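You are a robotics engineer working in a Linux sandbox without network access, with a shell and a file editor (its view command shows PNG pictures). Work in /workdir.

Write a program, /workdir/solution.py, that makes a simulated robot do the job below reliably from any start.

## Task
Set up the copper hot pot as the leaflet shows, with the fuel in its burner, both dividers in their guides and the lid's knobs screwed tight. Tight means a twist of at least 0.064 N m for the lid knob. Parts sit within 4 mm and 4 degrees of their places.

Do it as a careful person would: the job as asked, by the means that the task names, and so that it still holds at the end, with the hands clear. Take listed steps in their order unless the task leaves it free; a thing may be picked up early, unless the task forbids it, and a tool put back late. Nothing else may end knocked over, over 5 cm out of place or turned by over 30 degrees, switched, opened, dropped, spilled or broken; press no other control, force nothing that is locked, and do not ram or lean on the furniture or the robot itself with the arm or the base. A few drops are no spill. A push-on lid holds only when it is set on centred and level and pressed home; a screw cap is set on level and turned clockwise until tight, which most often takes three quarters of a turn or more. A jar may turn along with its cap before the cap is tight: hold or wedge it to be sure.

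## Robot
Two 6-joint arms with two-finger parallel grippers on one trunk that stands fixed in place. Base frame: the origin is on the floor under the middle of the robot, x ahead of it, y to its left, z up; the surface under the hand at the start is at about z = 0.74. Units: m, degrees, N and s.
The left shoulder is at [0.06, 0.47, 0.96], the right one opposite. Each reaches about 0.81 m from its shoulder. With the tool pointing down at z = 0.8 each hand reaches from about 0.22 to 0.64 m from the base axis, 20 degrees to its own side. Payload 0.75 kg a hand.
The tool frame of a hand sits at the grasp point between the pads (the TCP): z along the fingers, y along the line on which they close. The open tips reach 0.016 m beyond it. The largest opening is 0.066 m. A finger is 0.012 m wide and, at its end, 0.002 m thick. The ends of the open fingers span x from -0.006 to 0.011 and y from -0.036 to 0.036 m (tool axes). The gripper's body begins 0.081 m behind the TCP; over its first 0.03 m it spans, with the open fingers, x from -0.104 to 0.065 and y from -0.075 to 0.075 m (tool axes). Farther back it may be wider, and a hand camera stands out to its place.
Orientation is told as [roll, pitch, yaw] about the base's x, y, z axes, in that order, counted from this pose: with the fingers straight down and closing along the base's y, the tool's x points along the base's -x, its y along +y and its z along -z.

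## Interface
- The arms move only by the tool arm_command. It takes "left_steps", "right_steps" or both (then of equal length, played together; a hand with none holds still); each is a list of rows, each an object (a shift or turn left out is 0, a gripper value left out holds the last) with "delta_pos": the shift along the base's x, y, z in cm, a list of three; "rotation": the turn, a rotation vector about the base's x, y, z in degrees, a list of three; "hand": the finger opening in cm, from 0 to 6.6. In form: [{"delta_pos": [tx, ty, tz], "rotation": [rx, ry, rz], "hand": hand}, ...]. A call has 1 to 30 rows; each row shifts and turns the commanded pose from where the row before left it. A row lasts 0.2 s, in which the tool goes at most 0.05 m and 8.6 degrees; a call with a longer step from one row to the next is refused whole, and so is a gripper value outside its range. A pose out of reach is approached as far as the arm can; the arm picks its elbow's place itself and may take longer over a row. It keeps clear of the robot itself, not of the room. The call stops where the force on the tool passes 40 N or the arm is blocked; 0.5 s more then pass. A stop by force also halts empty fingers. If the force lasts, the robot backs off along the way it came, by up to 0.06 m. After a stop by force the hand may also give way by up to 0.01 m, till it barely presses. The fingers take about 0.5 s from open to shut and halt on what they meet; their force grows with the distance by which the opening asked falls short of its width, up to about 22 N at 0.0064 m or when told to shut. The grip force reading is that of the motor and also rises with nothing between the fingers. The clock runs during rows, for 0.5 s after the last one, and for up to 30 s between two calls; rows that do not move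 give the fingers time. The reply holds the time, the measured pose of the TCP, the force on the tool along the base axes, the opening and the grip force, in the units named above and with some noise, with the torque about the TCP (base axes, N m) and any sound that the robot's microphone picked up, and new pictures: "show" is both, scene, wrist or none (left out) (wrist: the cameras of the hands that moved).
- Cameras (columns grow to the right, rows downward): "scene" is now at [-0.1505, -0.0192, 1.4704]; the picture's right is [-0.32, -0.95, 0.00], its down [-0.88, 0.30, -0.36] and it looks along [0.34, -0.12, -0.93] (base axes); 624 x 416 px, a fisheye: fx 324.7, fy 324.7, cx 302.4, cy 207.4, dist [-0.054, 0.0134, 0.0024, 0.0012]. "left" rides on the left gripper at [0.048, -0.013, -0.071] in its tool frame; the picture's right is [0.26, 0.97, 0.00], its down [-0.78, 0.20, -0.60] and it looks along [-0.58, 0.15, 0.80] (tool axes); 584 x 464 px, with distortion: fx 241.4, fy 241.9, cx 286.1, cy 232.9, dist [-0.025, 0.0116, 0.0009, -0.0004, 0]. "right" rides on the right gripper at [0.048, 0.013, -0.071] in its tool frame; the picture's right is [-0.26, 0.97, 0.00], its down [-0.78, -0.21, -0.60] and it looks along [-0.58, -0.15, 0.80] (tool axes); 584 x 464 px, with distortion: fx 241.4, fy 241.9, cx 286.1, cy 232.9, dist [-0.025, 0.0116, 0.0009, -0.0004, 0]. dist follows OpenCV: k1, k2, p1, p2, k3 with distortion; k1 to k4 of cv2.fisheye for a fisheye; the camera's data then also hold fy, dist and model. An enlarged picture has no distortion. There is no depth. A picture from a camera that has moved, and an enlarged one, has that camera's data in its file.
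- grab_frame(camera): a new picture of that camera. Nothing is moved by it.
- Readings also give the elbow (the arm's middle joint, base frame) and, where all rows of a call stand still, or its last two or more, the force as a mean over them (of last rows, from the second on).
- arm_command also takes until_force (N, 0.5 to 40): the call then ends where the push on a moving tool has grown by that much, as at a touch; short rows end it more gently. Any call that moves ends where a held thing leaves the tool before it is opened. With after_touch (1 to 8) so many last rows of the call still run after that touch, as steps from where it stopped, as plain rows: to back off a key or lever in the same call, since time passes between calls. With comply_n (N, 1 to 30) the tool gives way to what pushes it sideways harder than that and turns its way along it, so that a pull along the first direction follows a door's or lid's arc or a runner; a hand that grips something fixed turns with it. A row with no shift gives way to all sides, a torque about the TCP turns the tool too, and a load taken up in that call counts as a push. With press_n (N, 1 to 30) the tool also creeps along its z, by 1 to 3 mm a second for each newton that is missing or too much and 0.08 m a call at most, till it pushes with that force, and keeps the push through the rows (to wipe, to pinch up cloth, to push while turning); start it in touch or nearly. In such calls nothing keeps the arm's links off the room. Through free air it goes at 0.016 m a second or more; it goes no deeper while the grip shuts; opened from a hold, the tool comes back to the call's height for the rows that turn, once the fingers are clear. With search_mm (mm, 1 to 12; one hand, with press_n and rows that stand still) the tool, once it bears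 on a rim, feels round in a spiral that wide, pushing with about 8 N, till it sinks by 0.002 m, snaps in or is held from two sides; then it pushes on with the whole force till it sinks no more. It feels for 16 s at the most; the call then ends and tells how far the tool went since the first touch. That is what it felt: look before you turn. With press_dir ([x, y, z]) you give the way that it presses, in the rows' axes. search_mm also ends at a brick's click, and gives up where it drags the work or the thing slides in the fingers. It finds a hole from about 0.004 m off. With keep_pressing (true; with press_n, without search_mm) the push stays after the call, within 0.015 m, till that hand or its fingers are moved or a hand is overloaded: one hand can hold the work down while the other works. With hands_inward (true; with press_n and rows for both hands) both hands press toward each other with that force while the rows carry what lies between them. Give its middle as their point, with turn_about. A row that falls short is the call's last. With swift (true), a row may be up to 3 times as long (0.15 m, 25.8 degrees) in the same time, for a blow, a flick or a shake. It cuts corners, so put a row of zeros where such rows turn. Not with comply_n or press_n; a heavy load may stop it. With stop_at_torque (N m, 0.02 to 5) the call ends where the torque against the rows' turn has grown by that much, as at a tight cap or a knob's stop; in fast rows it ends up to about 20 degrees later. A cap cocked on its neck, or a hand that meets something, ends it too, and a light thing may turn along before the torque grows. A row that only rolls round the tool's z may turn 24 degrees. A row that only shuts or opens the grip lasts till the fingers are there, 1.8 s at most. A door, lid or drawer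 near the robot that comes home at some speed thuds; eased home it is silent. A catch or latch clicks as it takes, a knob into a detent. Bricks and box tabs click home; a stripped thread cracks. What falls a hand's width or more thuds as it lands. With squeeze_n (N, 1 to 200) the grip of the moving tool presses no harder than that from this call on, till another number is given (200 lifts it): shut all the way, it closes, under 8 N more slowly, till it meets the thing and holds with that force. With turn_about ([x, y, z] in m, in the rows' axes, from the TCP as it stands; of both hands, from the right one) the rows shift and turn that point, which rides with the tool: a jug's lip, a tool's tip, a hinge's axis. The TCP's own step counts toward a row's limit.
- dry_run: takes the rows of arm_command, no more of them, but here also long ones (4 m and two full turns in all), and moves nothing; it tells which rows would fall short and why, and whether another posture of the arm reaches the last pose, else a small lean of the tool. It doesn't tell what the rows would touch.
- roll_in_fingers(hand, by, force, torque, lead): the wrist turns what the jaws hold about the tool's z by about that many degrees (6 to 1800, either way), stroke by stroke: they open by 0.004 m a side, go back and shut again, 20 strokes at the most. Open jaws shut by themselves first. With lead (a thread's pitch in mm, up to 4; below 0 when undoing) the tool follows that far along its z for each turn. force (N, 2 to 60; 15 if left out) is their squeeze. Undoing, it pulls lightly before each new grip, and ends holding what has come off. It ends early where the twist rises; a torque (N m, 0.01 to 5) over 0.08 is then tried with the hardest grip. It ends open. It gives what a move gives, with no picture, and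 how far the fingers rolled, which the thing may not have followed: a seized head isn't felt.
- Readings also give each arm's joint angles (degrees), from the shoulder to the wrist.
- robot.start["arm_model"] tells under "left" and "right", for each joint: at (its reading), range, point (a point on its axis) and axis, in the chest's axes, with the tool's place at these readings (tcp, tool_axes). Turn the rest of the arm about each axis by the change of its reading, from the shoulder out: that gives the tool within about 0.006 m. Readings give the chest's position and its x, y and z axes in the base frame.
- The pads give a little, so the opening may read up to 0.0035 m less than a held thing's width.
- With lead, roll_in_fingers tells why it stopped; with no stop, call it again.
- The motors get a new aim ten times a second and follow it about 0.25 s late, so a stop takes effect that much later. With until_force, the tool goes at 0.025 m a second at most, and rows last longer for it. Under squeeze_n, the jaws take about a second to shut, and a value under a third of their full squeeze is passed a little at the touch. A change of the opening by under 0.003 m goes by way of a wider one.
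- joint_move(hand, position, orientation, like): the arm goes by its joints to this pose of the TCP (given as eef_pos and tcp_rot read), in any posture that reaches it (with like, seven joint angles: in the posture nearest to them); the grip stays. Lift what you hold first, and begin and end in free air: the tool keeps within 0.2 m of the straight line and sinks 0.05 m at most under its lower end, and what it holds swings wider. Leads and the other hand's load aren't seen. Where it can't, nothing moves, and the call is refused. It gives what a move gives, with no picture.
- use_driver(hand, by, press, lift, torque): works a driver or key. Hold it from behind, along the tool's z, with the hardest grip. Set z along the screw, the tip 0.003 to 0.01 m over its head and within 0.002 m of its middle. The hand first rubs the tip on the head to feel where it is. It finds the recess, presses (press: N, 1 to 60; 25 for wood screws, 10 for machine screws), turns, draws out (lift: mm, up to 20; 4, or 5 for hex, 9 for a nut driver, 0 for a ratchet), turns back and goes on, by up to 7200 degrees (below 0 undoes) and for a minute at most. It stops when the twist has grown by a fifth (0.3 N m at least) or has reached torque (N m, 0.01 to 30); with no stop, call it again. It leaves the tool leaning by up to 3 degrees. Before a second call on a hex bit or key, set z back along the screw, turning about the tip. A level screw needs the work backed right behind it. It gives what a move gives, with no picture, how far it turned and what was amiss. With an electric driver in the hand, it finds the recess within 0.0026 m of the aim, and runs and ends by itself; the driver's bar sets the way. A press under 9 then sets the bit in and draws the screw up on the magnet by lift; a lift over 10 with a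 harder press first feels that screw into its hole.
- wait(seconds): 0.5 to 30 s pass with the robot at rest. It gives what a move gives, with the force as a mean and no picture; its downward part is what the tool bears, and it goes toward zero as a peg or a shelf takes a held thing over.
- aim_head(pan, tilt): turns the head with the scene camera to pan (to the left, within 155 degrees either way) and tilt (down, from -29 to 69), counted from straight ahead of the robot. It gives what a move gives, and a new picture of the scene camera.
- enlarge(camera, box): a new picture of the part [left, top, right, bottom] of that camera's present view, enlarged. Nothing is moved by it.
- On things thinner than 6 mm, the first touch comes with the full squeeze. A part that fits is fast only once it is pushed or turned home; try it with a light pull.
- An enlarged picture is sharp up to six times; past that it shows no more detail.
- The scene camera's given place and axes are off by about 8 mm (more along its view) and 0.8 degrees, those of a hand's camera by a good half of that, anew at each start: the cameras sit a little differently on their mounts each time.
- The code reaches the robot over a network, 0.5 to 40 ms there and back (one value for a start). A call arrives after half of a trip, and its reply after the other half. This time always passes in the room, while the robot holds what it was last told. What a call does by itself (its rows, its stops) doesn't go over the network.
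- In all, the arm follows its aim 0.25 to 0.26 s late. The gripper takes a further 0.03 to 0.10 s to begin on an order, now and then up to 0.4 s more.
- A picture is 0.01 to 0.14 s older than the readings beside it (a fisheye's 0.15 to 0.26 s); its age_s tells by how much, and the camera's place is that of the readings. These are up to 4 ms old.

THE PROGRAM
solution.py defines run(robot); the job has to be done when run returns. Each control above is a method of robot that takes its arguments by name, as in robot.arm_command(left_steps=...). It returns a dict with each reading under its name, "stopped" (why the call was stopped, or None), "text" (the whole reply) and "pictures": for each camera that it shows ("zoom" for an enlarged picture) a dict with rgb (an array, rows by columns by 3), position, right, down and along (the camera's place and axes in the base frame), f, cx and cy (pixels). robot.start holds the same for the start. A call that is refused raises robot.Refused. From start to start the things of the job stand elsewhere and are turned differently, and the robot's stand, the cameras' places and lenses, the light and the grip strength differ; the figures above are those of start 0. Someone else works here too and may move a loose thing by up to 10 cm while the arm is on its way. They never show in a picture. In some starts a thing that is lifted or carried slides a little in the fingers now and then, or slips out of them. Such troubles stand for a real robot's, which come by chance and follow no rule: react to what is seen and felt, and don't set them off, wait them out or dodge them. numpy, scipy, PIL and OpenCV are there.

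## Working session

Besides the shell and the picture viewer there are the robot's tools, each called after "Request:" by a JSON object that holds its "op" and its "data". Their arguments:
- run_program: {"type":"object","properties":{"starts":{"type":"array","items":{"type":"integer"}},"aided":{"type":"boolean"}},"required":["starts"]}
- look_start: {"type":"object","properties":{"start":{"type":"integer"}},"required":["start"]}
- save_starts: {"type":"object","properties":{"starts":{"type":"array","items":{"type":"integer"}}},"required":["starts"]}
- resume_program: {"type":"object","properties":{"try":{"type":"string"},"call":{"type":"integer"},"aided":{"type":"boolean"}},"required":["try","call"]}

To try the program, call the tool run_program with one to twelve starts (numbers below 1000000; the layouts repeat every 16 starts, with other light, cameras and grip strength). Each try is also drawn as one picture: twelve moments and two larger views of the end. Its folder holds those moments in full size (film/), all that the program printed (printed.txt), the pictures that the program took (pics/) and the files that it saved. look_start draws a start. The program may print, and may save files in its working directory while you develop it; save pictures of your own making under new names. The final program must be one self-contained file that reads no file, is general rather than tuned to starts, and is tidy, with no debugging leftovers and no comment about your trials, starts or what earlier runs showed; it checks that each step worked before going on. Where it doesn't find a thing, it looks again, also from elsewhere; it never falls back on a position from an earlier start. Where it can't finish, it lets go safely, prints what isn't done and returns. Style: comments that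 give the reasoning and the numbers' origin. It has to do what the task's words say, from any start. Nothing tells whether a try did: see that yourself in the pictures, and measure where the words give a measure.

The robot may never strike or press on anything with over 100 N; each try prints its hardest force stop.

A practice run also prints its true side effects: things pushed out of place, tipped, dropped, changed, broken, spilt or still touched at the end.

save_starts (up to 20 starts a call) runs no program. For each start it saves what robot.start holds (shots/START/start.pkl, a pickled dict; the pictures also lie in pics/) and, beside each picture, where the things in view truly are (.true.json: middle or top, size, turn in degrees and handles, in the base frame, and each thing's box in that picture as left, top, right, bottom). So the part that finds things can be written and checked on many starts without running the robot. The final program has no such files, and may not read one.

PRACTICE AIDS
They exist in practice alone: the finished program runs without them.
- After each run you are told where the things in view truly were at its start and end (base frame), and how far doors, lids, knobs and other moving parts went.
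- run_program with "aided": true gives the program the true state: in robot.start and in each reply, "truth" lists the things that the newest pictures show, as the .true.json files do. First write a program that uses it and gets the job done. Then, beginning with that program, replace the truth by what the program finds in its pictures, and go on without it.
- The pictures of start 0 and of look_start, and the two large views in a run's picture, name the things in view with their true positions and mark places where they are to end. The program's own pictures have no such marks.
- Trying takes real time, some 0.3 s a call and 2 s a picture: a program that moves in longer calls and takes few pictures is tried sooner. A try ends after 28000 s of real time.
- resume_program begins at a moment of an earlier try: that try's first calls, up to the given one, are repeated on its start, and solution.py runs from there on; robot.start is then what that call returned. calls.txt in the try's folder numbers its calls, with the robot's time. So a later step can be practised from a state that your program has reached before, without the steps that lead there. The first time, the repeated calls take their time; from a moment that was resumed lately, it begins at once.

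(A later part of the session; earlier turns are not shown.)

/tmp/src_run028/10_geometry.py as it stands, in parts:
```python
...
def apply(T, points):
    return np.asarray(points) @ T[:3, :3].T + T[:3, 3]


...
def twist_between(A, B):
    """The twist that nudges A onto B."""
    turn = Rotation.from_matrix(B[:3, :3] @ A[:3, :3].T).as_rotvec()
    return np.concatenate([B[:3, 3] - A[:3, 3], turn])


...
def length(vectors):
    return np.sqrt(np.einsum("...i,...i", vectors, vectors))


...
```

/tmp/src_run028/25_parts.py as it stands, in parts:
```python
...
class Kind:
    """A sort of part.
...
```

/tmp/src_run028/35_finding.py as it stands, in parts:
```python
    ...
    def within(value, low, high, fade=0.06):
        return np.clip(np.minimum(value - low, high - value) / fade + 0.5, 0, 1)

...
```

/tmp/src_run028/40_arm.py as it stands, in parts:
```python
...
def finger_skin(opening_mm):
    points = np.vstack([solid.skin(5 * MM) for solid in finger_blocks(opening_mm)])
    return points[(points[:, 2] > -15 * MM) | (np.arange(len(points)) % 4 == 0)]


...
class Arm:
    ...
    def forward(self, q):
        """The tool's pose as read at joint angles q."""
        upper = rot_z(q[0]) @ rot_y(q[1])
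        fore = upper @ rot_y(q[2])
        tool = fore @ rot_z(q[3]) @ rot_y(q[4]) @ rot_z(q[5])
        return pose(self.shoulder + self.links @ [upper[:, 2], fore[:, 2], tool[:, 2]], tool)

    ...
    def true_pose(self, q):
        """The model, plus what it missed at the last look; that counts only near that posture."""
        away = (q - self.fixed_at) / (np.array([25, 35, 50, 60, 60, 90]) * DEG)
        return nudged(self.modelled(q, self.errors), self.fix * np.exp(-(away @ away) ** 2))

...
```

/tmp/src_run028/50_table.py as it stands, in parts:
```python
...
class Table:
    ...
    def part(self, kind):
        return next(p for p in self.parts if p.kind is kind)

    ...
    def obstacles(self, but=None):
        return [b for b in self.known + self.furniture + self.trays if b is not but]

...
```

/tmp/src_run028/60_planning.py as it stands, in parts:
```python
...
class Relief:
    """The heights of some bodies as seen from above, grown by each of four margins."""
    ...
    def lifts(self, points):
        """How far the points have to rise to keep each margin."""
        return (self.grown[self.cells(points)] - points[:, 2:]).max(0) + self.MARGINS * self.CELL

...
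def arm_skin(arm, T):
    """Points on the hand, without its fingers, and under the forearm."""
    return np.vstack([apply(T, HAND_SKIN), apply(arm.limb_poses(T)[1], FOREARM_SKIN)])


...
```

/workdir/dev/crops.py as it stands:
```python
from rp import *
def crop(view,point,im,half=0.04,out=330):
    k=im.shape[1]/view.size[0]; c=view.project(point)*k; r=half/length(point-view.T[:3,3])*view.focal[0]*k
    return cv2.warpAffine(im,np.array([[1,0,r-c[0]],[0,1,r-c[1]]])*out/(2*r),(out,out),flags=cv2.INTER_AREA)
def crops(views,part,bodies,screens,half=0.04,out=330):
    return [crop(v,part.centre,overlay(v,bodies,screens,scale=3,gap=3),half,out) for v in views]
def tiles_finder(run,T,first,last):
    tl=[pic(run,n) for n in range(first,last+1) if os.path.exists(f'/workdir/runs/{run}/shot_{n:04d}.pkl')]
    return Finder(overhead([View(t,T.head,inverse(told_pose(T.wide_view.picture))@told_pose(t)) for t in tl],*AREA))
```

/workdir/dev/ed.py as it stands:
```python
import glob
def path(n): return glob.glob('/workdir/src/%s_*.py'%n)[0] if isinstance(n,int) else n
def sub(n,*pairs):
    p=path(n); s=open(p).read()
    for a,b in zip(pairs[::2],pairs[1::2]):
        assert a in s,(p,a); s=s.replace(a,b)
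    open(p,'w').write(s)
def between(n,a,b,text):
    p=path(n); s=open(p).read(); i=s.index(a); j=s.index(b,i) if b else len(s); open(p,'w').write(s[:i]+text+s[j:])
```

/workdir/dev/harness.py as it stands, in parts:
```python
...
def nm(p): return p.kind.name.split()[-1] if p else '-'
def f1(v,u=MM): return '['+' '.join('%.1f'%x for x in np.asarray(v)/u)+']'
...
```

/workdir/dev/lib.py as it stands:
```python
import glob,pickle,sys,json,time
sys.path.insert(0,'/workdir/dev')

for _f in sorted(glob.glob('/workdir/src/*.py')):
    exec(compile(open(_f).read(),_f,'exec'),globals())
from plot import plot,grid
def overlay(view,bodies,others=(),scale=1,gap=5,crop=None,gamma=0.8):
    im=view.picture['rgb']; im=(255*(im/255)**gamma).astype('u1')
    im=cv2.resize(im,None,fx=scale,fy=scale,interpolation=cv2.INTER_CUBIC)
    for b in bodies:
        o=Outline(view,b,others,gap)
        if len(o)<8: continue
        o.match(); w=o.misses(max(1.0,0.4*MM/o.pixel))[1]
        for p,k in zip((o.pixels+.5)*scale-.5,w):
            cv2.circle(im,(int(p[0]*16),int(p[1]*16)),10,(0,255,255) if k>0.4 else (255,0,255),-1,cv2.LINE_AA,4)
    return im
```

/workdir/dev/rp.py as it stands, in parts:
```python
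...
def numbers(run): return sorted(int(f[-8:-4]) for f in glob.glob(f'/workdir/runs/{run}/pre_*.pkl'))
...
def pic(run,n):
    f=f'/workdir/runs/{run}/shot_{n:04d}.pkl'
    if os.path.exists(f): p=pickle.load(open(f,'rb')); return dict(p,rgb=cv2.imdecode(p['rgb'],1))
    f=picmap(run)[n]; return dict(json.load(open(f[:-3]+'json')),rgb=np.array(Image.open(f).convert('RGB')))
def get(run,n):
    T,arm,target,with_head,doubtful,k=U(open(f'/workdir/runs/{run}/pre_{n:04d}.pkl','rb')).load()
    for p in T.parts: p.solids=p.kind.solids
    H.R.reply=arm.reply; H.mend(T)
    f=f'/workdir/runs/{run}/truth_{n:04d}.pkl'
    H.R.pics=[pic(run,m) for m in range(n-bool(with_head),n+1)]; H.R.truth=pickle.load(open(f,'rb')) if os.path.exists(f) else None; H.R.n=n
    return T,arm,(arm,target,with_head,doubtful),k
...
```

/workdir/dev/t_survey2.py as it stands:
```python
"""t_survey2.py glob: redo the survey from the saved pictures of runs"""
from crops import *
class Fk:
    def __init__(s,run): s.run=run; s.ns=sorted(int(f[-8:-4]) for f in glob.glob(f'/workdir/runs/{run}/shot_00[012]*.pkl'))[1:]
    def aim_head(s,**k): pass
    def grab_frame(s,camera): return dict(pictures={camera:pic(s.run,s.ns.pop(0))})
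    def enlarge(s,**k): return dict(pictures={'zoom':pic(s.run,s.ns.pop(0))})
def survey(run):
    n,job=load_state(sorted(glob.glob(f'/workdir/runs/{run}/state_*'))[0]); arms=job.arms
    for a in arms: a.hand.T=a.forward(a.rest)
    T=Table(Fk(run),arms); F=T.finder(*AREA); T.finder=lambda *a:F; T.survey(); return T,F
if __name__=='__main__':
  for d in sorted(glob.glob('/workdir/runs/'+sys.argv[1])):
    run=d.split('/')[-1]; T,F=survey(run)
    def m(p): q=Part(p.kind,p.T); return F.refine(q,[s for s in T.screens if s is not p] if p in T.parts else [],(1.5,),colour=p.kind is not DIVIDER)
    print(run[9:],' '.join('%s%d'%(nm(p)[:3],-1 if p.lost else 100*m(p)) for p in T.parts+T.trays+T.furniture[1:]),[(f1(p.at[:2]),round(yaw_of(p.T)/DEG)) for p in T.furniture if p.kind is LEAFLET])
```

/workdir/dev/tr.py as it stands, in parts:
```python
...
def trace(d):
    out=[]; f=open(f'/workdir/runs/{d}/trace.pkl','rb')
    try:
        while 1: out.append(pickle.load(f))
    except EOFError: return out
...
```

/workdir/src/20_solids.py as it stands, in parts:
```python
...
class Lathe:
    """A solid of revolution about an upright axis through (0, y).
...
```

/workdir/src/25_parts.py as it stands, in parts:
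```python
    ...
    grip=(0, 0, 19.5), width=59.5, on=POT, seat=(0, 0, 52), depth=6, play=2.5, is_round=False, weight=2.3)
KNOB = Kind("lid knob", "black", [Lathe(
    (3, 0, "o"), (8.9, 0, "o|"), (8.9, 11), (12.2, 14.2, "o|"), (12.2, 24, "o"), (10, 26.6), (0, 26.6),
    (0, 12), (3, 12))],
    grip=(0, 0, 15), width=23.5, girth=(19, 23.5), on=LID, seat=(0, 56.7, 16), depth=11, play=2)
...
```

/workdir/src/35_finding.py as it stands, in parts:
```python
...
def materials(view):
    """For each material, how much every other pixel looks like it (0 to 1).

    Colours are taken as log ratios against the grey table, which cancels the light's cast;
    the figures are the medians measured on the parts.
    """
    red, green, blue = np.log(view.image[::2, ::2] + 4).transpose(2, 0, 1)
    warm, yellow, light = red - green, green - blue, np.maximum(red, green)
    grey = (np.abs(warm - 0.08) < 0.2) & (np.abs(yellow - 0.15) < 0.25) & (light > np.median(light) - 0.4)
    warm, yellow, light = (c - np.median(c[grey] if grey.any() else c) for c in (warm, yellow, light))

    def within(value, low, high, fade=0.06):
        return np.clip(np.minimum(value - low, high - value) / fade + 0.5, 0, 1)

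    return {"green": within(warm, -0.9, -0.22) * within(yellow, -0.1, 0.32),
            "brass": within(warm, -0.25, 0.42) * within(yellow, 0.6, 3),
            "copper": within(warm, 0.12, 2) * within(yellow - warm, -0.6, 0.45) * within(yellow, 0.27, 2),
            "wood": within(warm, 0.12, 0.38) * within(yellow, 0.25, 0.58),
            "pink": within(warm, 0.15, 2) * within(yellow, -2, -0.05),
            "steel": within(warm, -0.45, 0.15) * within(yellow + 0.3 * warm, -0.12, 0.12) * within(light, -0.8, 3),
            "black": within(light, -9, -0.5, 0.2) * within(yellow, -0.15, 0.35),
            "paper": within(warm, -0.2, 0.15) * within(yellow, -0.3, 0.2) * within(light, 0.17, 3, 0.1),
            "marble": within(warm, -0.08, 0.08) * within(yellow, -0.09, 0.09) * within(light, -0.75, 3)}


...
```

View /tmp/a.png

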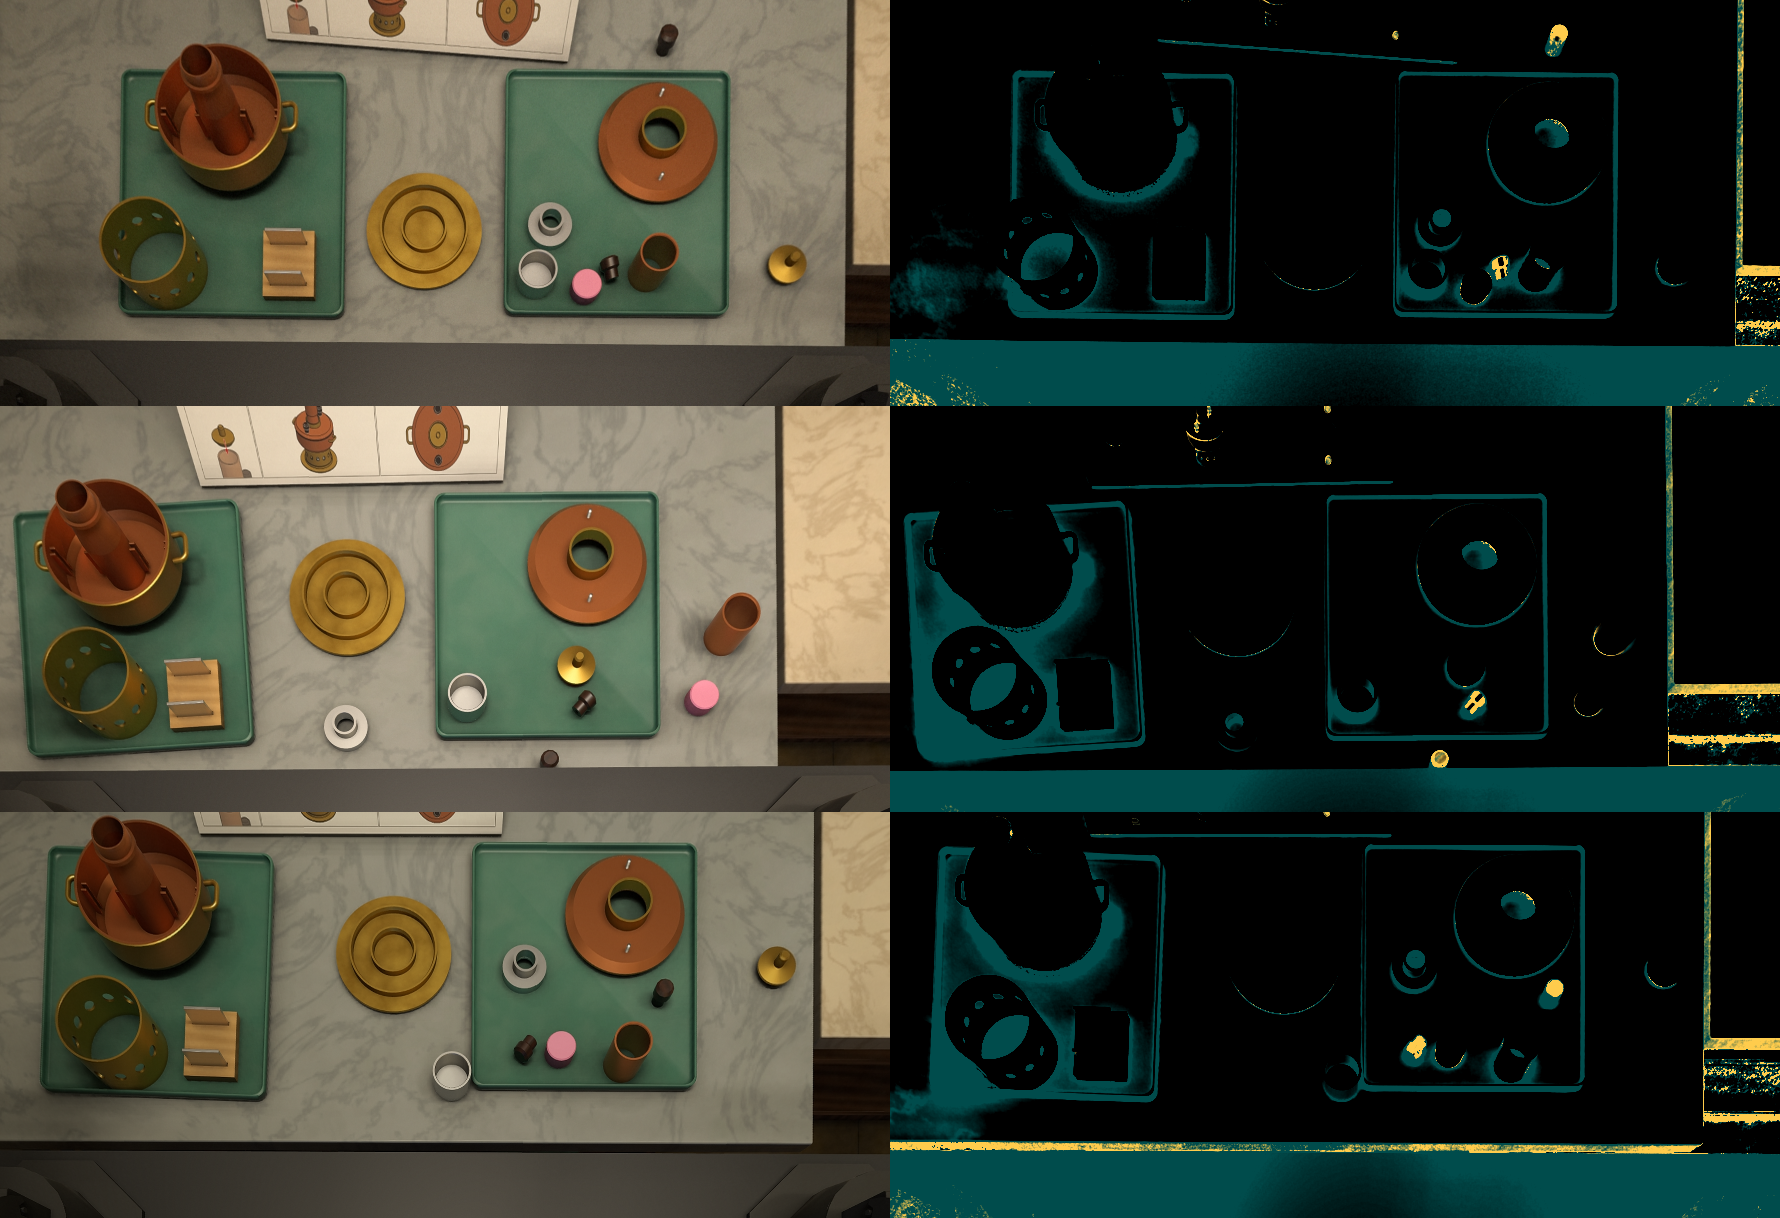

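```bash
cd /workdir/dev && python - <<'EOF'
from ed import *
sub(25,'''KNOB = Kind("lid knob", "black", [Lathe(
    (3, 0, "o"), (8.9, 0, "o|"), (8.9, 11), (12.2, 14.2, "o|"), (12.2, 24, "o"), (10, 26.6), (0, 26.6),
    (0, 12), (3, 12))],''','''KNOB = Kind("lid knob", "brown", [Lathe(
    (2.6, 0, "o"), (8.9, 0, "c|"), (8.9, 11, "|"), (12.2, 14.2, "c|"), (12.2, 24, "c|"), (10, 26.3, "c"),
    (0, 26.3), (0, 12), (2.6, 12))],''')
sub(35,'''    return {"green"''','''    # Shadows are as dark as the knobs, whose glossy sides show their brown only in places.
    dark = within(light, -9, -0.5, 0.2) * within(yellow, -0.15, 0.35)
    brownish = cv2.GaussianBlur(dark * within(warm, 0.08, 2), (0, 0), 4)
    return {"green"''','''"black": within(light, -9, -0.5, 0.2) * within(yellow, -0.15, 0.35),''','''"brown": dark * within(brownish, 0.15, 2, 0.1),''')
EOF
(time python t_survey2.py '028_*') 2>&1 | cut -c1-170 & (python t_survey2.py '026_*' | cut -c1-170 > /tmp/o2.txt); wait; cat /tmp/o2.txt
```

```text
0 bas94 cup76 tab64 rin88 sta81 pot69 div71 div71 lid81 kno79 kno80 pip60 cap84 tra87 tra67 lea79 rac95 [('[637.6 34.8]', -4)]
1 bas94 cup77 tab69 rin89 sta83 pot75 div66 div61 lid85 kno81 kno77 pip77 cap87 tra84 tra63 lea70 rac86 [('[686.2 108.8]', -5)]
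10 bas95 cup75 tab66 rin91 sta87 pot76 div70 div67 lid86 kno83 kno76 pip85 cap89 tra86 tra66 lea72 rac90 [('[635.8 56.0]', 1)]
12 bas94 cup77 tab71 rin89 sta81 pot74 div71 div65 lid85 kno82 kno-1 pip82 cap86 tra86 tra72 lea72 rac92 [('[600.3 125.6]', 2)]
14 bas95 cup74 tab73 rin89 sta82 pot78 div69 div70 lid86 kno83 kno81 pip70 cap88 tra90 tra65 lea84 rac93 [('[682.9 46.5]', -7)]
2 bas94 cup70 tab71 rin91 sta81 pot74 div70 div67 lid83 kno77 kno74 pip82 cap85 tra86 tra70 lea68 rac92 [('[623.3 134.6]', 3)]
4 bas95 cup77 tab65 rin91 sta83 pot75 div69 div64 lid84 kno83 kno81 pip60 cap88 tra86 tra63 lea69 rac86 [('[681.9 80.5]', -4)]
7 bas94 cup79 tab66 rin90 sta84 pot76 div70 div70 lid86 kno85 kno61 pip90 cap87 tra84 tra61 lea59 rac87 [('[699.8 135.3]', -2)]
8 bas94 cup75 tab61 rin86 sta78 pot72 div67 div65 lid82 kno76 kno65 pip64 cap86 tra82 tra64 lea81 rac89 [('[664.0 47.3]', 1)]
9 bas94 cup77 tab69 rin91 sta85 pot78 div72 div63 lid85 kno85 kno82 pip77 cap86 tra87 tra70 lea72 rac88 [('[688.9 135.4]', 0)]

real	3m50.848s
user	3m47.211s
sys	0m0.311s
45 bas95 cup69 tab71 rin89 sta-1 pot-1 div67 div-1 lid82 kno80 kno72 pip77 cap88 tra93 tra60 lea87 rac85 [('[733.9 97.0]', 3)]
46 bas94 cup73 tab70 rin88 sta80 pot72 div72 div70 lid79 kno79 kno78 pip74 cap85 tra84 tra64 lea82 rac92 [('[686.9 47.5]', -6)]
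47 bas95 cup75 tab64 rin92 sta85 pot79 div73 div64 lid87 kno83 kno79 pip88 cap88 tra94 tra68 lea80 rac90 [('[627.6 27.9]', -1)]
48 bas95 cup76 tab68 rin90 sta84 pot76 div75 div72 lid87 kno85 kno83 pip66 cap87 tra87 tra69 lea85 rac96 [('[646.7 38.5]', -4)]
49 bas94 cup77 tab70 rin90 sta82 pot76 div69 div59 lid86 kno84 kno76 pip78 cap88 tra91 tra59 lea71 rac87 [('[696.4 88.7]', -5)]
50 bas94 cup68 tab65 rin90 sta81 pot71 div70 div69 lid83 kno73 kno73 pip79 cap84 tra89 tra70 lea76 rac89 [('[633.6 134.0]', 3)]
51 bas94 cup76 tab66 rin89 sta84 pot71 div66 div65 lid82 kno80 kno79 pip79 cap86 tra83 tra78 lea91 rac85 [('[632.6 54.2]', 5)]
52 bas94 cup77 tab62 rin91 sta80 pot71 div67 div68 lid82 kno80 kno77 pip63 cap84 tra91 tra63 lea73 rac90 [('[672.7 79.8]', -4)]
53 bas93 cup75 tab68 rin90 sta81 pot72 div72 div63 lid82 kno79 kno72 pip55 cap86 tra80 tra63 lea77 rac90 [('[699.6 60.6]', -6)]
54 bas94 cup61 tab62 rin90 sta80 pot72 div74 div72 lid81 kno81 kno73 pip79 cap87 tra82 tra71 lea80 rac81 [('[720.9 3.0]', -1)]
55 bas92 cup77 tab63 rin90 sta80 pot69 div67 div65 lid80 kno80 kno61 pip89 cap86 tra82 tra61 lea71 rac88 [('[687.3 156.5]', -2)]
59 bas94 cup68 tab64 rin91 sta77 pot69 div68 div61 lid84 kno82 kno79 pip77 cap88 tra98 tra56 lea62 rac76 [('[721.8 135.5]', 7)]
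```

```bash
cd /workdir/dev && head -30 ../runs/026_start45/log.txt | cut -c1-160; head -5 ../runs/026_start45/calls.txt | cut -c1-200; python - <<'EOF'
from t_survey2 import *
T,F=survey('026_start45'); Image.fromarray(overlay(F.view,T.known)[::2,::2]).save('/tmp/a.png')
EOF
```

```text
16    look hand[8.2 13.1 -1.1] 1.1d
18    look hand[2.0 -2.2 3.7] 0.8d
20    look hand[-0.2 0.1 -1.3] 0.3d
22    look hand[-0.8 0.2 0.6] 0.2d
24    look hand[-0.8 0.3 -0.3] 0.2d
27    look hand[-4.8 6.8 3.3] 3.4d
29    look hand[-0.1 0.4 -2.8] 0.3d
31    look hand[0.9 -1.5 1.0] 0.7d
33    look hand[0.6 0.6 1.2] 0.2d
35    look hand[0.3 0.5 -0.0] 0.3d
37   update 2 doubtful: ['pipe']
41    look hand[-0.4 0.9 0.9] 0.3d | pipe m0.08/0.10 d[1.8 0.1 1.4] | pipe m0.08/0.10 tilt1.8
41   check pipe at[365.9 -129.8 746.0] tilt1.8 lost=1 seated=0 rel[-491.8 167.4 -101.6] ([0.386, -0.172, 0.77], 0)
42 SEARCH pipe [365.9 -129.8 746.0]
54   whereabouts 14 [('[391.7 -158.4 742.8]', 0)] 0s
57    look hand[-1.0 0.8 0.7] 0.3d | pipe m0.74/0.76 d[-1.6 0.0 2.3] | pipe m0.74/0.76 tilt0.3
57   check pipe at[390.1 -158.4 745.0] tilt0.0 lost=0 seated=0 rel[-518.3 140.9 -102.5] ([0.386, -0.172, 0.77], 0)
58 STEP base t=112 real=352 cpu=46
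58   take left ring [369.1 74.2 740.3] -2/0
61    look hand[0.5 -0.6 -0.2] 0.1d | ring m0.80 d[0.0 -0.6 -0.1]
63    look hand[0.1 -0.3 -0.2] 0.1d | ring m0.76 d[0.1 0.0 -0.0]
65    settle True 2 [-0.5 -0.0 0.2] 0.2d
67    look hand[0.2 -0.0 0.1] 0.1d | ring m0.70 d[-0.1 -0.2 -0.0]
70    settle True 3 [0.3 0.5 0.7] 0.5d
71    grip 0.0 -> 31.2
73    look hand[0.1 0.3 -0.3] 0.2d | ring m0.68 tilt0.2 dh[-0.1 0.0 -0.1] 0.2d
73   lower ring on - 0 [490.0 250.0 745.0]
75    look hand[-0.1 -0.5 -1.1] 0.2d | ring m0.74 tilt0.3 dh[-0.1 -0.0 0.0] 0.3d
77    look hand[0.4 -0.1 0.1] 0.2d | ring m0.77 tilt0.1 dh[0.1 0.0 -0.1] 0.1d
80    look hand[0.8 -0.1 -0.2] 0.3d | ring m0.79 tilt0.3 dh[0.0 -0.1 -0.0] 0.2d
1 2.8 s joint_move
2 4.3 s joint_move
3 5.5 s aim_head
4 5.5 s grab_frame
5 5.6 s enlarge
```

View /tmp/a.png

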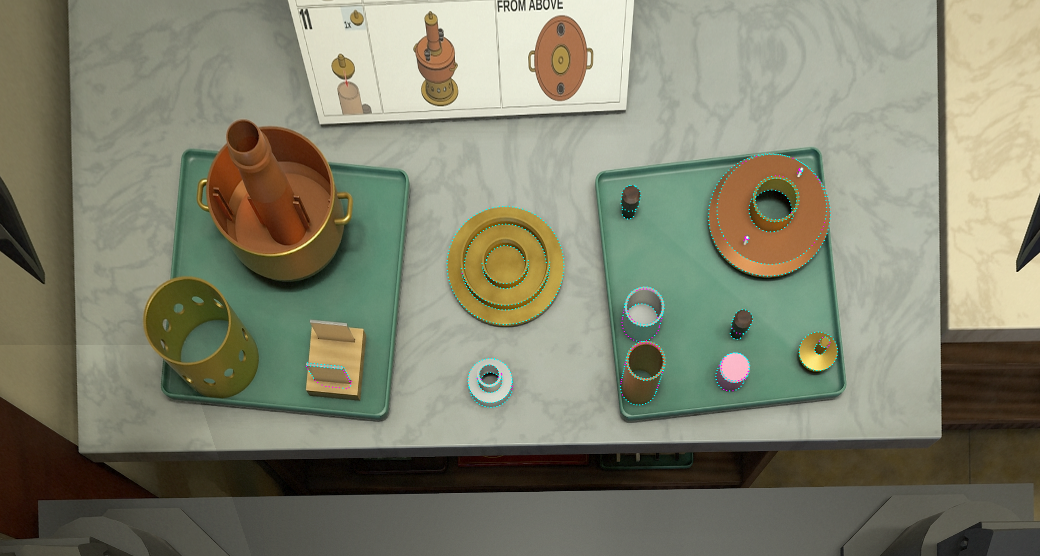

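```bash
cd /workdir/dev && cat tr.py; grep -h "!!" ../runs/028_*/log.txt | grep -v "None$" | cut -c1-220; cat > x_b.py <<'EOF'
from tr import *
from lib import *
rows=[]
for d in sorted(glob.glob('/workdir/runs/02[68]_*')):
    for r in trace(os.path.basename(d)):
        if r['held']=='-': rows.append((r['q'][2]/DEG,length(np.array(r['force']))))
rows=np.array(rows)
for a,b in zip((0,10,12,14,17,20,25,30,40,60),(10,12,14,17,20,25,30,40,60,180)):
    f=rows[(rows[:,0]>=a)&(rows[:,0]<b),1]; print(a,b,len(f),len(f) and np.round(np.percentile(f,[50,90,100])))
EOF
python x_b.py
```

```text
from lib import *
def trace(d):
    out=[]; f=open(f'/workdir/runs/{d}/trace.pkl','rb')
    try:
        while 1: out.append(pickle.load(f))
    except EOFError: return out
np.set_printoptions(suppress=True,linewidth=200,precision=2,floatmode='fixed',sign=' ')
if __name__=='__main__':
    for t in trace('017_start0')[:48]:
        A=t['aims']
        if len(A)==2 and np.abs(A[1]-t['aim0']).max()>0: print(t['n'],'want',(A[1]-t['aim0'])/.85/DEG,'got',(t['q']-t['q0'])/DEG,'lag',(t['q']-A[1])/DEG)
        elif len(A)>3: print(t['n'],t['side'][0],'FOLLOW dir',np.sign(A[-2]-A[-1]).astype(int),'lag',(t['q']-A[-1])/DEG)
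    for tag,q,load,rec in pickle.load(open('/workdir/runs/018_start0/band.pkl','rb'))[8:10]: print(rec[:,1]/DEG)
251    !! [] stopped in row 3 (right hand): the force on the tool passed its limit at 40 N (the readings are from after the stop); the commanded pose is now the measured one
306    !! [] stopped in row 2 (left hand): the force on the tool passed its limit at 40 N (the readings are from after the stop); the commanded pose is now the measured one
373    !! [] stopped in row 3 (right hand): the force on the tool passed its limit at 40 N (the readings are from after the stop); the commanded pose is now the measured one
434    !! [] stopped in row 16 (left hand): the arm was blocked (upper arm on something outside); the commanded pose is now the measured one
524    !! [] stopped in row 17 (left hand): the force on the tool passed its limit at 40 N (the readings are from after the stop); the commanded pose is now the measured one
271    !! [] stopped in row 1 (right hand): the force on the tool passed its limit at 40 N (the readings are from after the stop); the commanded pose is now the measured oneTraceback (most recent call last):
  File "/workdir/dev/x_b.py", line 5, in <module>
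    for r in trace(os.path.basename(d)):
                   ^^
NameError: name 'os' is not defined. Did you forget to import 'os'?
```

```bash
cd /workdir/dev && sed -i '1i import os' x_b.py && cat >> x_b.py <<'EOF'
import re
from rp import *
for d in sorted(glob.glob('/workdir/runs/028_*')):
    for l in open(d+'/log.txt'):
        if 'stopped in' in l:
            n=int(l.split()[0]); run=os.path.basename(d); t=next(r for r in trace(run) if r['n']==n)
            m=max(k for k in numbers(run) if k<n); T,arm,a,k=get(run,m); arm=next(a for a in T.arms if a.side==t['side'])
            print(run,n,t['side'],l.split('stopped in')[1][:8],'q0',np.round(t['q0']/DEG),'q',np.round(t['q']/DEG),t['force'],'wall %.3f'%arm.wall,[f1(p.at) for p in T.furniture if p.kind is LEAFLET])
            print('   tips0',f1(apply(arm.true_pose(t['q0']),TIP)),'tips',f1(apply(arm.true_pose(t['q']),TIP)),'goal',f1(apply(arm.true_pose(t['aims'][-1]),TIP)),'bends',np.round(t['aims'][:6,2]/DEG),'maxy',np.round([apply(arm.true_pose(q),HAND_SKIN)[:,1].max() for q in t['aims'][::3]],2))
EOF
python x_b.py
```

```text
0 10 13 [ 15.00  26.00  32.00]
10 12 1 [ 7.00  7.00  7.00]
12 14 2 [ 14.00  19.00  20.00]
14 17 5 [ 23.00  26.00  27.00]
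17 20 8 [  7.00  15.00  19.00]
20 25 16 [ 11.00  19.00  21.00]
25 30 59 [ 13.00  22.00  31.00]
30 40 441 [ 11.00  19.00  25.00]
40 60 1973 [  7.00  15.00  25.00]
60 180 5400 [  5.00   9.00  17.00]
028_start0 251 right  row 3 ( q0 [-17.00  81.00   9.00  27.00  65.00 -64.00] q [-17.00  75.00  26.00  28.00  59.00 -65.00] [-25.8, 8.9, 2.2] wall 0.635 ['[637.7 34.9 740.2]']
   tips0 [750.4 -596.7 826.5] tips [724.4 -588.3 796.3] goal [292.3 -470.8 1011.4] bends [ 20.00  30.00  41.00  50.00  57.00  63.00] maxy [-0.53 -0.51 -0.48 -0.46 -0.44 -0.42 -0.41 -0.40 -0.39]
028_start0 251 right  row 3 ( q0 [-17.00  81.00   9.00  27.00  65.00 -64.00] q [-17.00  75.00  26.00  28.00  59.00 -65.00] [-25.8, 8.9, 2.2] wall 0.635 ['[637.7 34.9 740.2]']
   tips0 [750.4 -596.7 826.5] tips [724.4 -588.3 796.3] goal [292.3 -470.8 1011.4] bends [ 20.00  30.00  41.00  50.00  57.00  63.00] maxy [-0.53 -0.51 -0.48 -0.46 -0.44 -0.42 -0.41 -0.40 -0.39]
028_start0 306 left  row 2 ( q0 [-24.00  65.00  39.00 -18.00  55.00  14.00] q [-25.00  78.00  15.00 -18.00  63.00  14.00] [-21.3, 9.2, 0.7] wall 0.635 ['[637.7 34.9 740.2]']
   tips0 [636.4 155.3 815.4] tips [664.7 127.2 809.2] goal [289.8 487.0 1011.8] bends [ 39.00  48.00  54.00  61.00  65.00  69.00] maxy [ 0.29  0.34  0.39  0.44  0.48  0.51  0.54  0.56]
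028_start0 306 left  row 2 ( q0 [-24.00  65.00  39.00 -18.00  55.00  14.00] q [-25.00  78.00  15.00 -18.00  63.00  14.00] [-21.3, 9.2, 0.7] wall 0.635 ['[637.7 34.9 740.2]']
   tips0 [636.4 155.3 815.4] tips [664.7 127.2 809.2] goal [289.8 487.0 1011.8] bends [ 39.00  48.00  54.00  61.00  65.00  69.00] maxy [ 0.29  0.34  0.39  0.44  0.48  0.51  0.54  0.56]
028_start0 373 right  row 3 ( q0 [ 43.00  81.00   7.00  31.00  55.00 -33.00] q [ 43.00  73.00  27.00  32.00  48.00 -33.00] [-18.1, -15.7, 0.6] wall 0.635 ['[637.7 34.9 740.2]']
   tips0 [538.5 90.3 863.0] tips [525.5 71.2 834.5] goal [286.1 -462.6 1011.5] bends [ 20.00  26.00  36.00  44.00  50.00  55.00] maxy [ 0.10  0.04 -0.02 -0.08 -0.14 -0.19 -0.24 -0.28 -0.32 -0.35 -0.38 -0.39]
028_start0 373 right  row 3 ( q0 [ 43.00  81.00   7.00  31.00  55.00 -33.00] q [ 43.00  73.00  27.00  32.00  48.00 -33.00] [-18.1, -15.7, 0.6] wall 0.635 ['[637.7 34.9 740.2]']
   tips0 [538.5 90.3 863.0] tips [525.5 71.2 834.5] goal [286.1 -462.6 1011.5] bends [ 20.00  26.00  36.00  44.00  50.00  55.00] maxy [ 0.10  0.04 -0.02 -0.08 -0.14 -0.19 -0.24 -0.28 -0.32 -0.35 -0.38 -0.39]
028_start0 434 left  row 16  q0 [-17.00 -10.00 137.00 -10.00  52.00  85.00] q [-59.00 -22.00 144.00   1.00  55.00 -41.00] [8.0, 0.8, 0.3] wall 0.635 ['[637.7 34.9 740.2]']
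   tips0 [248.3 393.6 867.0] tips [159.9 345.2 871.8] goal [150.0 340.0 874.5] bends [ 136.00  137.00  138.00  138.00  139.00  139.00] maxy [ 0.47  0.44  0.43  0.41  0.42  0.42]
028_start0 434 left  row 16  q0 [-17.00 -10.00 137.00 -10.00  52.00  85.00] q [-59.00 -22.00 144.00   1.00  55.00 -41.00] [8.0, 0.8, 0.3] wall 0.635 ['[637.7 34.9 740.2]']
   tips0 [248.3 393.6 867.0] tips [159.9 345.2 871.8] goal [150.0 340.0 874.5] bends [ 136.00  137.00  138.00  138.00  139.00  139.00] maxy [ 0.47  0.44  0.43  0.41  0.42  0.42]
028_start0 524 left  row 17  q0 [-31.00  26.00  83.00 -18.00  66.00  61.00] q [20.00 22.00 81.00 -3.00 78.00 62.00] [8.3, 2.3, 4.0] wall 0.635 ['[637.7 34.9 740.2]']
   tips0 [417.5 193.2 931.3] tips [455.2 598.7 965.9] goal [304.6 473.8 1012.8] bends [  84.00   87.00   92.00   97.00  101.00  103.00] maxy [ 0.28  0.34  0.39  0.45  0.50  0.54  0.54]
028_start0 524 left  row 17  q0 [-31.00  26.00  83.00 -18.00  66.00  61.00] q [20.00 22.00 81.00 -3.00 78.00 62.00] [8.3, 2.3, 4.0] wall 0.635 ['[637.7 34.9 740.2]']
   tips0 [417.5 193.2 931.3] tips [455.2 598.7 965.9] goal [304.6 473.8 1012.8] bends [  84.00   87.00   92.00   97.00  101.00  103.00] maxy [ 0.28  0.34  0.39  0.45  0.50  0.54  0.54]
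028_start9 271 right  row 1 ( q0 [ 23.00  74.00   6.00  23.00  79.00 -57.00] q [ 23.00  74.00   7.00  23.00  81.00 -57.00] [-24.1, -10.1, -5.0] wall 0.678 ['[686.9 135.6 739.9]']
   tips0 [654.4 -149.6 904.8] tips [643.3 -154.1 895.6] goal [473.5 -450.2 879.8] bends [ 96.00] maxy [-0.35]
028_start9 271 right  row 1 ( q0 [ 23.00  74.00   6.00  23.00  79.00 -57.00] q [ 23.00  74.00   7.00  23.00  81.00 -57.00] [-24.1, -10.1, -5.0] wall 0.678 ['[686.9 135.6 739.9]']
   tips0 [654.4 -149.6 904.8] tips [643.3 -154.1 895.6] goal [473.5 -450.2 879.8] bends [ 96.00] maxy [-0.35]
```

```bash
cd /workdir/dev && cat > x_b.py <<'EOF'
from tr import *
for t in trace('028_start0'):
    if t['side']=='left' and 430<t['n']<526 and len(t['aims'])>1 or t['n'] in(435,436,437,438): print(t['n'],t['side'][0],len(t['aims']),'aim0-q0',np.round((t['aim0']-t['q0'])/DEG),'q',np.round(t['q']/DEG),'lag',np.round((t['q']-t['aims'][-1])/DEG))
EOF
python x_b.py | sed 's/\.00//g' | cut -c1-150 | head -12; python x_b.py | sed 's/\.00//g' | cut -c1-150 | tail -4; sed -n '434,439p' ../runs/028_start0/calls.txt | cut -c1-200;  sed -n '268,273p' ../runs/028_start9/calls.txt | cut -c1-200; grep -E "^26[5-9]|^27[0-2]" ../runs/028_start9/log.txt | cut -c1-200
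```

```text
432 l 11 aim0-q0 [ 0 -1 -1  0  0  0] q [-17 -10 137 -10  52  85] lag [-0  0  0 -0 -0 -0]
434 l 17 aim0-q0 [ 0 -0 -0  0  0  0] q [-59 -22 144   1  55 -41] lag [ 4  2 -0  0 -0  6]
436 l 17 aim0-q0 [ 0  0  0  0  0  0] q [  0 -12 108  -0  84   0] lag [ 0  0  0 -0 -0  0]
449 l 25 aim0-q0 [ 0 -0  0 -0 -0  0] q [  2 -12 138 -10  55 104] lag [ 0  1  0 -0  0  0]
451 l 6 aim0-q0 [-1 -1 -0  0 -0 -0] q [ -7 -21 143  -9  58  95] lag [ 2  2 -1 -0 -0  2]
454 l 9 aim0-q0 [-2 -2  1  0  0 -2] q [-32  -5 133  -9  50  70] lag [ 1  1  0  0 -0  1]
456 l 19 aim0-q0 [-1 -1 -0 -0 -0 -1] q [ 38 -18 142  -9  58 105] lag [-11   4  -2   0  -2  -6]
458 l 11 aim0-q0 [11 -4  2 -0  2  6] q [ 12 -17 141  -9  59 119] lag [-8  6 -3  0 -3 -2]
461 l 10 aim0-q0 [ 8 -6  3 -0  3  2] q [ -5   0 128 -10  50  63] lag [-3  6 -5 -0  0  3]
463 l 10 aim0-q0 [ 3 -6  5  0 -0 -3] q [-29   7 120  -7  49  36] lag [ 1  7 -6 -1  1  7]
466 l 41 aim0-q0 [-1 -7  6  1 -2 -7] q [ -16   17  129   18   53 -149] lag [-2  4 -5 -1  2  4]
469 l 5 aim0-q0 [ 2 -4  5  1 -2 -4] q [ -16   18  130   20   53 -151] lag [-3  3 -5 -1  2  4]
517 l 30 aim0-q0 [-43 -21  32   1 -14 -18] q [-29  34  74  -7  70  55] lag [ 41 -24  39  -2  -9  28]
519 l 22 aim0-q0 [-41  24 -39   2   9 -28] q [  4  69   5  -5 104  71] lag [ 71  18 -54  15  58  32]
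522 l 33 aim0-q0 [-71 -18  54 -15 -58 -31] q [-31  26  83 -18  66  60] lag [ 25 -40  52   3   4  14]
524 l 19 aim0-q0 [-25  40 -51  -4  -5 -14] q [20 22 81 -3 78 62] lag [ 20  35 -29  -3  -4  64]
434 1156.9 s arm_command
435 1157.9 s wait
436 1162.1 s arm_command
437 1162.8 s joint_move
438 1163.8 s wait
439 1163.9 s enlarge
268 659.8 s arm_command
269 660.5 s arm_command
270 662.7 s arm_command
271 664.4 s arm_command
272 665.5 s wait
273 671.7 s arm_command
267    look hand[0.2 0.2 -0.0] 0.1d | knob m0.11/0.12 d[1.4 0.7 -2.1] | knob m0.11/0.12 tilt87.3
267   check knob at[249.1 -406.6 748.3] tilt87.3 lost=1 seated=0 rel[-162.0 303.0 -12.9] ([0.431, -0.294, 0.758], 0)
269    look hand[-0.4 0.1 0.7] 0.3d
269   whereabouts 4 [] 1s
271    !! [] stopped in row 1 (right hand): the force on the tool passed its limit at 40 N (the readings are from after the stop); the commanded pose is now the measured one
271 TROUBLE the right arm was stopped in row 1 (right hand): the force on the tool passed its limit at 40 N (the readings are from after the stop); the commanded pose is now the measured one
271    look hand[-11.1 -4.6 -9.2] 3.7d
272 RECOVER
```

```bash
cd /workdir/dev && cat > x_b.py <<'EOF'
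import os
from tr import *
from rp import *
rows=[];qs=[]
for d in sorted(glob.glob('/workdir/runs/026_*')):
    run=os.path.basename(d); T=get(run,numbers(run)[0])[0]
    for t in trace(run):
        arm=next(a for a in T.arms if a.side==t['side']); arm.load=t['load']; arm.bias=np.zeros(6); A=t['aims']; qs.append(A.max(0)); qs.append(A.min(0))
        m=twist_between(arm.forward(t['q']),arm.forward(A[-1]+arm.sag(A[-1]))); step=length(np.diff([arm.forward(a)[:3,3] for a in A],axis=0)) if len(A)>4 else [0]
        rows.append((length(m[:3])/MM,length(m[3:])/DEG,np.median(step)/MM,run,t['n'],t['held']))
print(np.percentile(np.array(qs)/DEG,[0,.2,1,99,99.8,100],axis=0))
for name,sel in (('travel',[r for r in rows if r[2]>9]),('other',[r for r in rows if r[2]<=9])):
    print(name,len(sel),np.percentile([r[:2] for r in sel],[50,90,99,100],axis=0).T); print([(round(r[0]),r[3][9:],r[4],r[5]) for r in sorted(sel)[-12:]])
EOF
python x_b.py
```

```text
[[ -72.71  -16.53    9.61  -55.64   18.74 -143.80]
 [ -68.66  -13.27   17.45  -42.92   27.42 -143.22]
 [ -64.12  -12.27   23.56  -32.16   29.64 -140.27]
 [  68.08   69.46  117.87   30.39   93.60  129.19]
 [  76.39   74.40  121.67   47.87  103.01  150.86]
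 [  80.40   78.09  145.53   50.58  112.42  153.40]]
travel 818 [[   2.56    5.09    8.55  323.84]
 [   0.28    0.53    0.91   44.65]]
[(8, '52', 1037, '-'), (8, '52', 1282, '-'), (9, '52', 943, 'knob'), (9, '51', 730, '-'), (9, '49', 428, 'lid'), (10, '53', 741, '-'), (10, '55', 866, '-'), (10, '45', 164, '-'), (11, '51', 326, '-'), (13, '54', 364, 'divider'), (18, '55', 135, '-'), (324, '53', 736, 'pipe')]
other 8196 [[  3.22   6.70  11.33  75.87]
 [  0.38   0.71   1.21  42.02]]
[(18, '52', 1362, 'knob'), (18, '52', 1363, 'knob'), (19, '55', 134, '-'), (27, '52', 683, 'knob'), (27, '52', 678, 'knob'), (27, '52', 677, 'knob'), (27, '52', 684, 'knob'), (40, '52', 682, 'knob'), (40, '52', 681, 'knob'), (40, '52', 680, 'knob'), (40, '52', 679, 'knob'), (76, '55', 130, 'cup')]
```

```bash
cd /workdir/dev && cat > x_b.py <<'EOF'
from tr import *
for run,a,b in (('026_start52',672,688),('026_start55',129,140),('026_start54',361,366)):
  for t in trace(run):
    if a<=t['n']<=b: print(t['n'],t['side'][0],len(t['aims']),'aim',np.round(t['aims'][-1]/DEG).astype(int),'lag',np.round((t['q']-t['aims'][-1])/DEG,1).tolist(),t['force'])
EOF
python x_b.py | cut -c1-150; awk '$1>=672 && $1<=688' ../runs/026_start52/log.txt | cut -c1-150
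```

```text
672 l 1 aim [-52  33  82   9  37 -18] lag [0.3, -0.1, 0.3, -0.1, 0.5, 0.7] [3.5, -4.8, 5.4]
675 l 23 aim [-69  68  30  28  61 -63] lag [0.1, 0.4, 2.9, 0.0, -0.8, -0.2] [-5.3, 13.9, -2.3]
676 l 1 aim [-69  68  30  28  61 -63] lag [0.1, 0.4, 2.8, -0.0, -0.7, -0.1] [-4.6, 13.4, -1.9]
677 l 15 aim [-69  74  31  30  55 -67] lag [-0.3, -0.9, 1.6, 0.3, -0.6, 1.4] [8.0, -25.2, 8.3]
678 l 1 aim [-69  74  31  30  55 -67] lag [-0.4, -0.9, 1.6, 0.5, -0.5, 1.2] [8.4, -24.7, 8.1]
679 l 2 aim [-68  76  30  28  56 -67] lag [-0.8, -2.5, 2.7, 0.9, -0.8, 1.1] [-6.8, 10.0, 11.6]
680 l 1 aim [-68  76  30  28  56 -67] lag [-0.8, -2.5, 2.7, 0.9, -0.8, 1.1] [-5.7, 7.9, 12.5]
681 l 1 aim [-68  76  30  28  56 -67] lag [-0.8, -2.4, 2.6, 0.8, -0.7, 1.1] [-4.7, 8.1, 12.4]
682 l 1 aim [-68  76  30  28  56 -67] lag [-0.8, -2.4, 2.6, 0.8, -0.7, 1.1] [-5.0, 7.1, 12.3]
683 l 11 aim [-68  77  27  27  57 -65] lag [-0.6, -1.4, 2.7, 0.2, -0.7, 0.8] [-7.5, 11.4, 8.5]
684 l 1 aim [-68  77  27  27  57 -65] lag [-0.6, -1.5, 2.7, 0.2, -0.7, 0.6] [-8.4, 12.0, 8.7]
685 l 1 aim [-69  74  29  27  57 -65] lag [-0.1, -0.2, 2.6, 0.5, -0.5, 0.5] [7.5, -22.5, 4.1]
686 l 2 aim [-69  74  29  27  57 -65] lag [-0.1, -0.2, 2.4, 0.4, -0.3, 0.6] [1.1, -2.9, 2.6]
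687 l 8 aim [-69  71  29  27  59 -63] lag [0.0, 0.5, 2.4, -0.3, -0.6, 0.1] [-5.2, 13.0, -1.5]
129 r 1 aim [ 52  47  76  11  50 -60] lag [-0.0, 1.3, 0.9, 0.0, -0.3, -0.2] [-3.9, -4.1, -3.0]
130 r 22 aim [66 61 45 -7 60 30] lag [-8.2, -8.8, 22.1, 12.6, -9.5, -56.2] [7.6, 12.5, -2.2]
132 r 1 aim [ 57  51  66   5  51 -26] lag [-0.0, 0.7, 0.7, 0.0, 0.1, -0.2] [-1.0, -0.7, -6.7]
133 r 2 aim [ 57  51  66   5  51 -26] lag [-0.1, 0.6, 0.4, 0.3, 0.1, -0.5] [7.0, 9.5, -5.7]
134 r 6 aim [ 57  48  65   6  53 -26] lag [-0.2, -0.1, -0.1, 0.5, 0.5, -0.5] [1.3, 2.6, -2.8]
135 r 30 aim [  0 -12 108   0  83   0] lag [1.4, -0.3, -2.6, -0.5, 2.0, 1.5] [5.6, -0.3, 1.5]
361 l 8 aim [-33  42  81  -2  54  48] lag [-0.1, 1.6, 0.1, 0.1, 0.0, -0.1] [1.0, -0.5, -1.3]
362 l 1 aim [-33  42  81  -2  54  48] lag [-0.1, 1.6, 0.1, 0.1, 0.1, -0.1] [0.8, 0.6, -1.6]
364 l 47 aim [ -58   57   18   -1  100 -137] lag [0.1, 0.3, 0.6, -0.1, -0.3, -0.1] [4.4, -5.9, 4.6]
365 l 1 aim [ -58   57   18   -1  100 -137] lag [0.1, 0.7, 0.1, -0.1, 0.0, -0.1] [4.2, -5.9, 4.7]
673    look hand[-0.2 -0.1 -0.0] 0.2d | lid m0.77/0.80 d[0.0 -0.1 -0.0] | knob m0.43/0.00 tilt4.7 dh[1.8 0.2 -2.3] 5.7d rel[55.4 -10.7 24.0] err[0.4 -
673 TROUBLE the lid knob does not go in
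674 RECOVER
674   lower knob on - 0 [370.0 -110.0 745.0]
676    look hand[0.4 0.3 0.6] 0.2d | knob m0.59 tilt0.5 dh[0.2 -0.1 -0.2] 0.3d
678    look hand[-0.5 1.2 -0.1] 1.1d | knob m0.59 tilt2.6 dh[-0.0 0.0 -0.1] 0.3d
679    settle False 1 [-4.1 -4.2 15.0] 2.1d
680    look hand[0.1 0.3 -0.1] 0.3d | knob m0.60 tilt1.9 dh[-0.0 0.0 0.1] 0.2d
680    settle False 0 [-3.9 -3.9 14.8] 2.2d
681    look hand[0.1 0.2 -0.0] 0.1d | knob m0.62 tilt2.0 dh[0.0 0.0 -0.1] 0.1d
681    settle False 0 [-3.9 -3.7 14.8] 2.2d
682    look hand[0.0 -0.0 0.0] 0.1d | knob m0.60 tilt2.0 dh[-0.0 -0.0 0.0] 0.0d
682    settle False 0 [-3.8 -3.7 14.8] 2.2d
684    look hand[0.3 -0.3 0.3] 0.3d | knob m0.60 tilt0.9 dh[0.0 0.0 0.0] 0.1d
686    grip 36.5 -> 36.4
```

```bash
cd /workdir/dev && cat > x_b.py <<'EOF'
from rp import *
T,arm,a,k=get('026_start52',680); rel=Relief(T.obstacles(but=arm.held))
print(f1(rel.lifts(apply(arm.hand.T,HAND_SKIN))),f1(rel.lifts(arm_skin(arm,arm.hand.T))),f1(rel.lifts(apply(arm.hand.T,finger_skin(24)))),f1(arm.held.at),[(nm(p),f1(p.at)) for p in T.known if length(p.at-arm.held.at)<.2 and not p.seated],f1(T.part(POT).at))
Image.fromarray(pic('026_start52',680)['rgb']).save('/tmp/a.png')
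EOF
python x_b.py
```

```text
[3.1 6.1 34.7 48.7] [3.1 6.1 34.7 48.7] [-28.0 -24.9 -20.3 -12.7] [365.9 -114.2 763.5] [('knob', '[365.9 -114.2 763.5]'), ('pipe', '[357.6 -241.5 745.0]')] [342.5 64.6 804.9]
```

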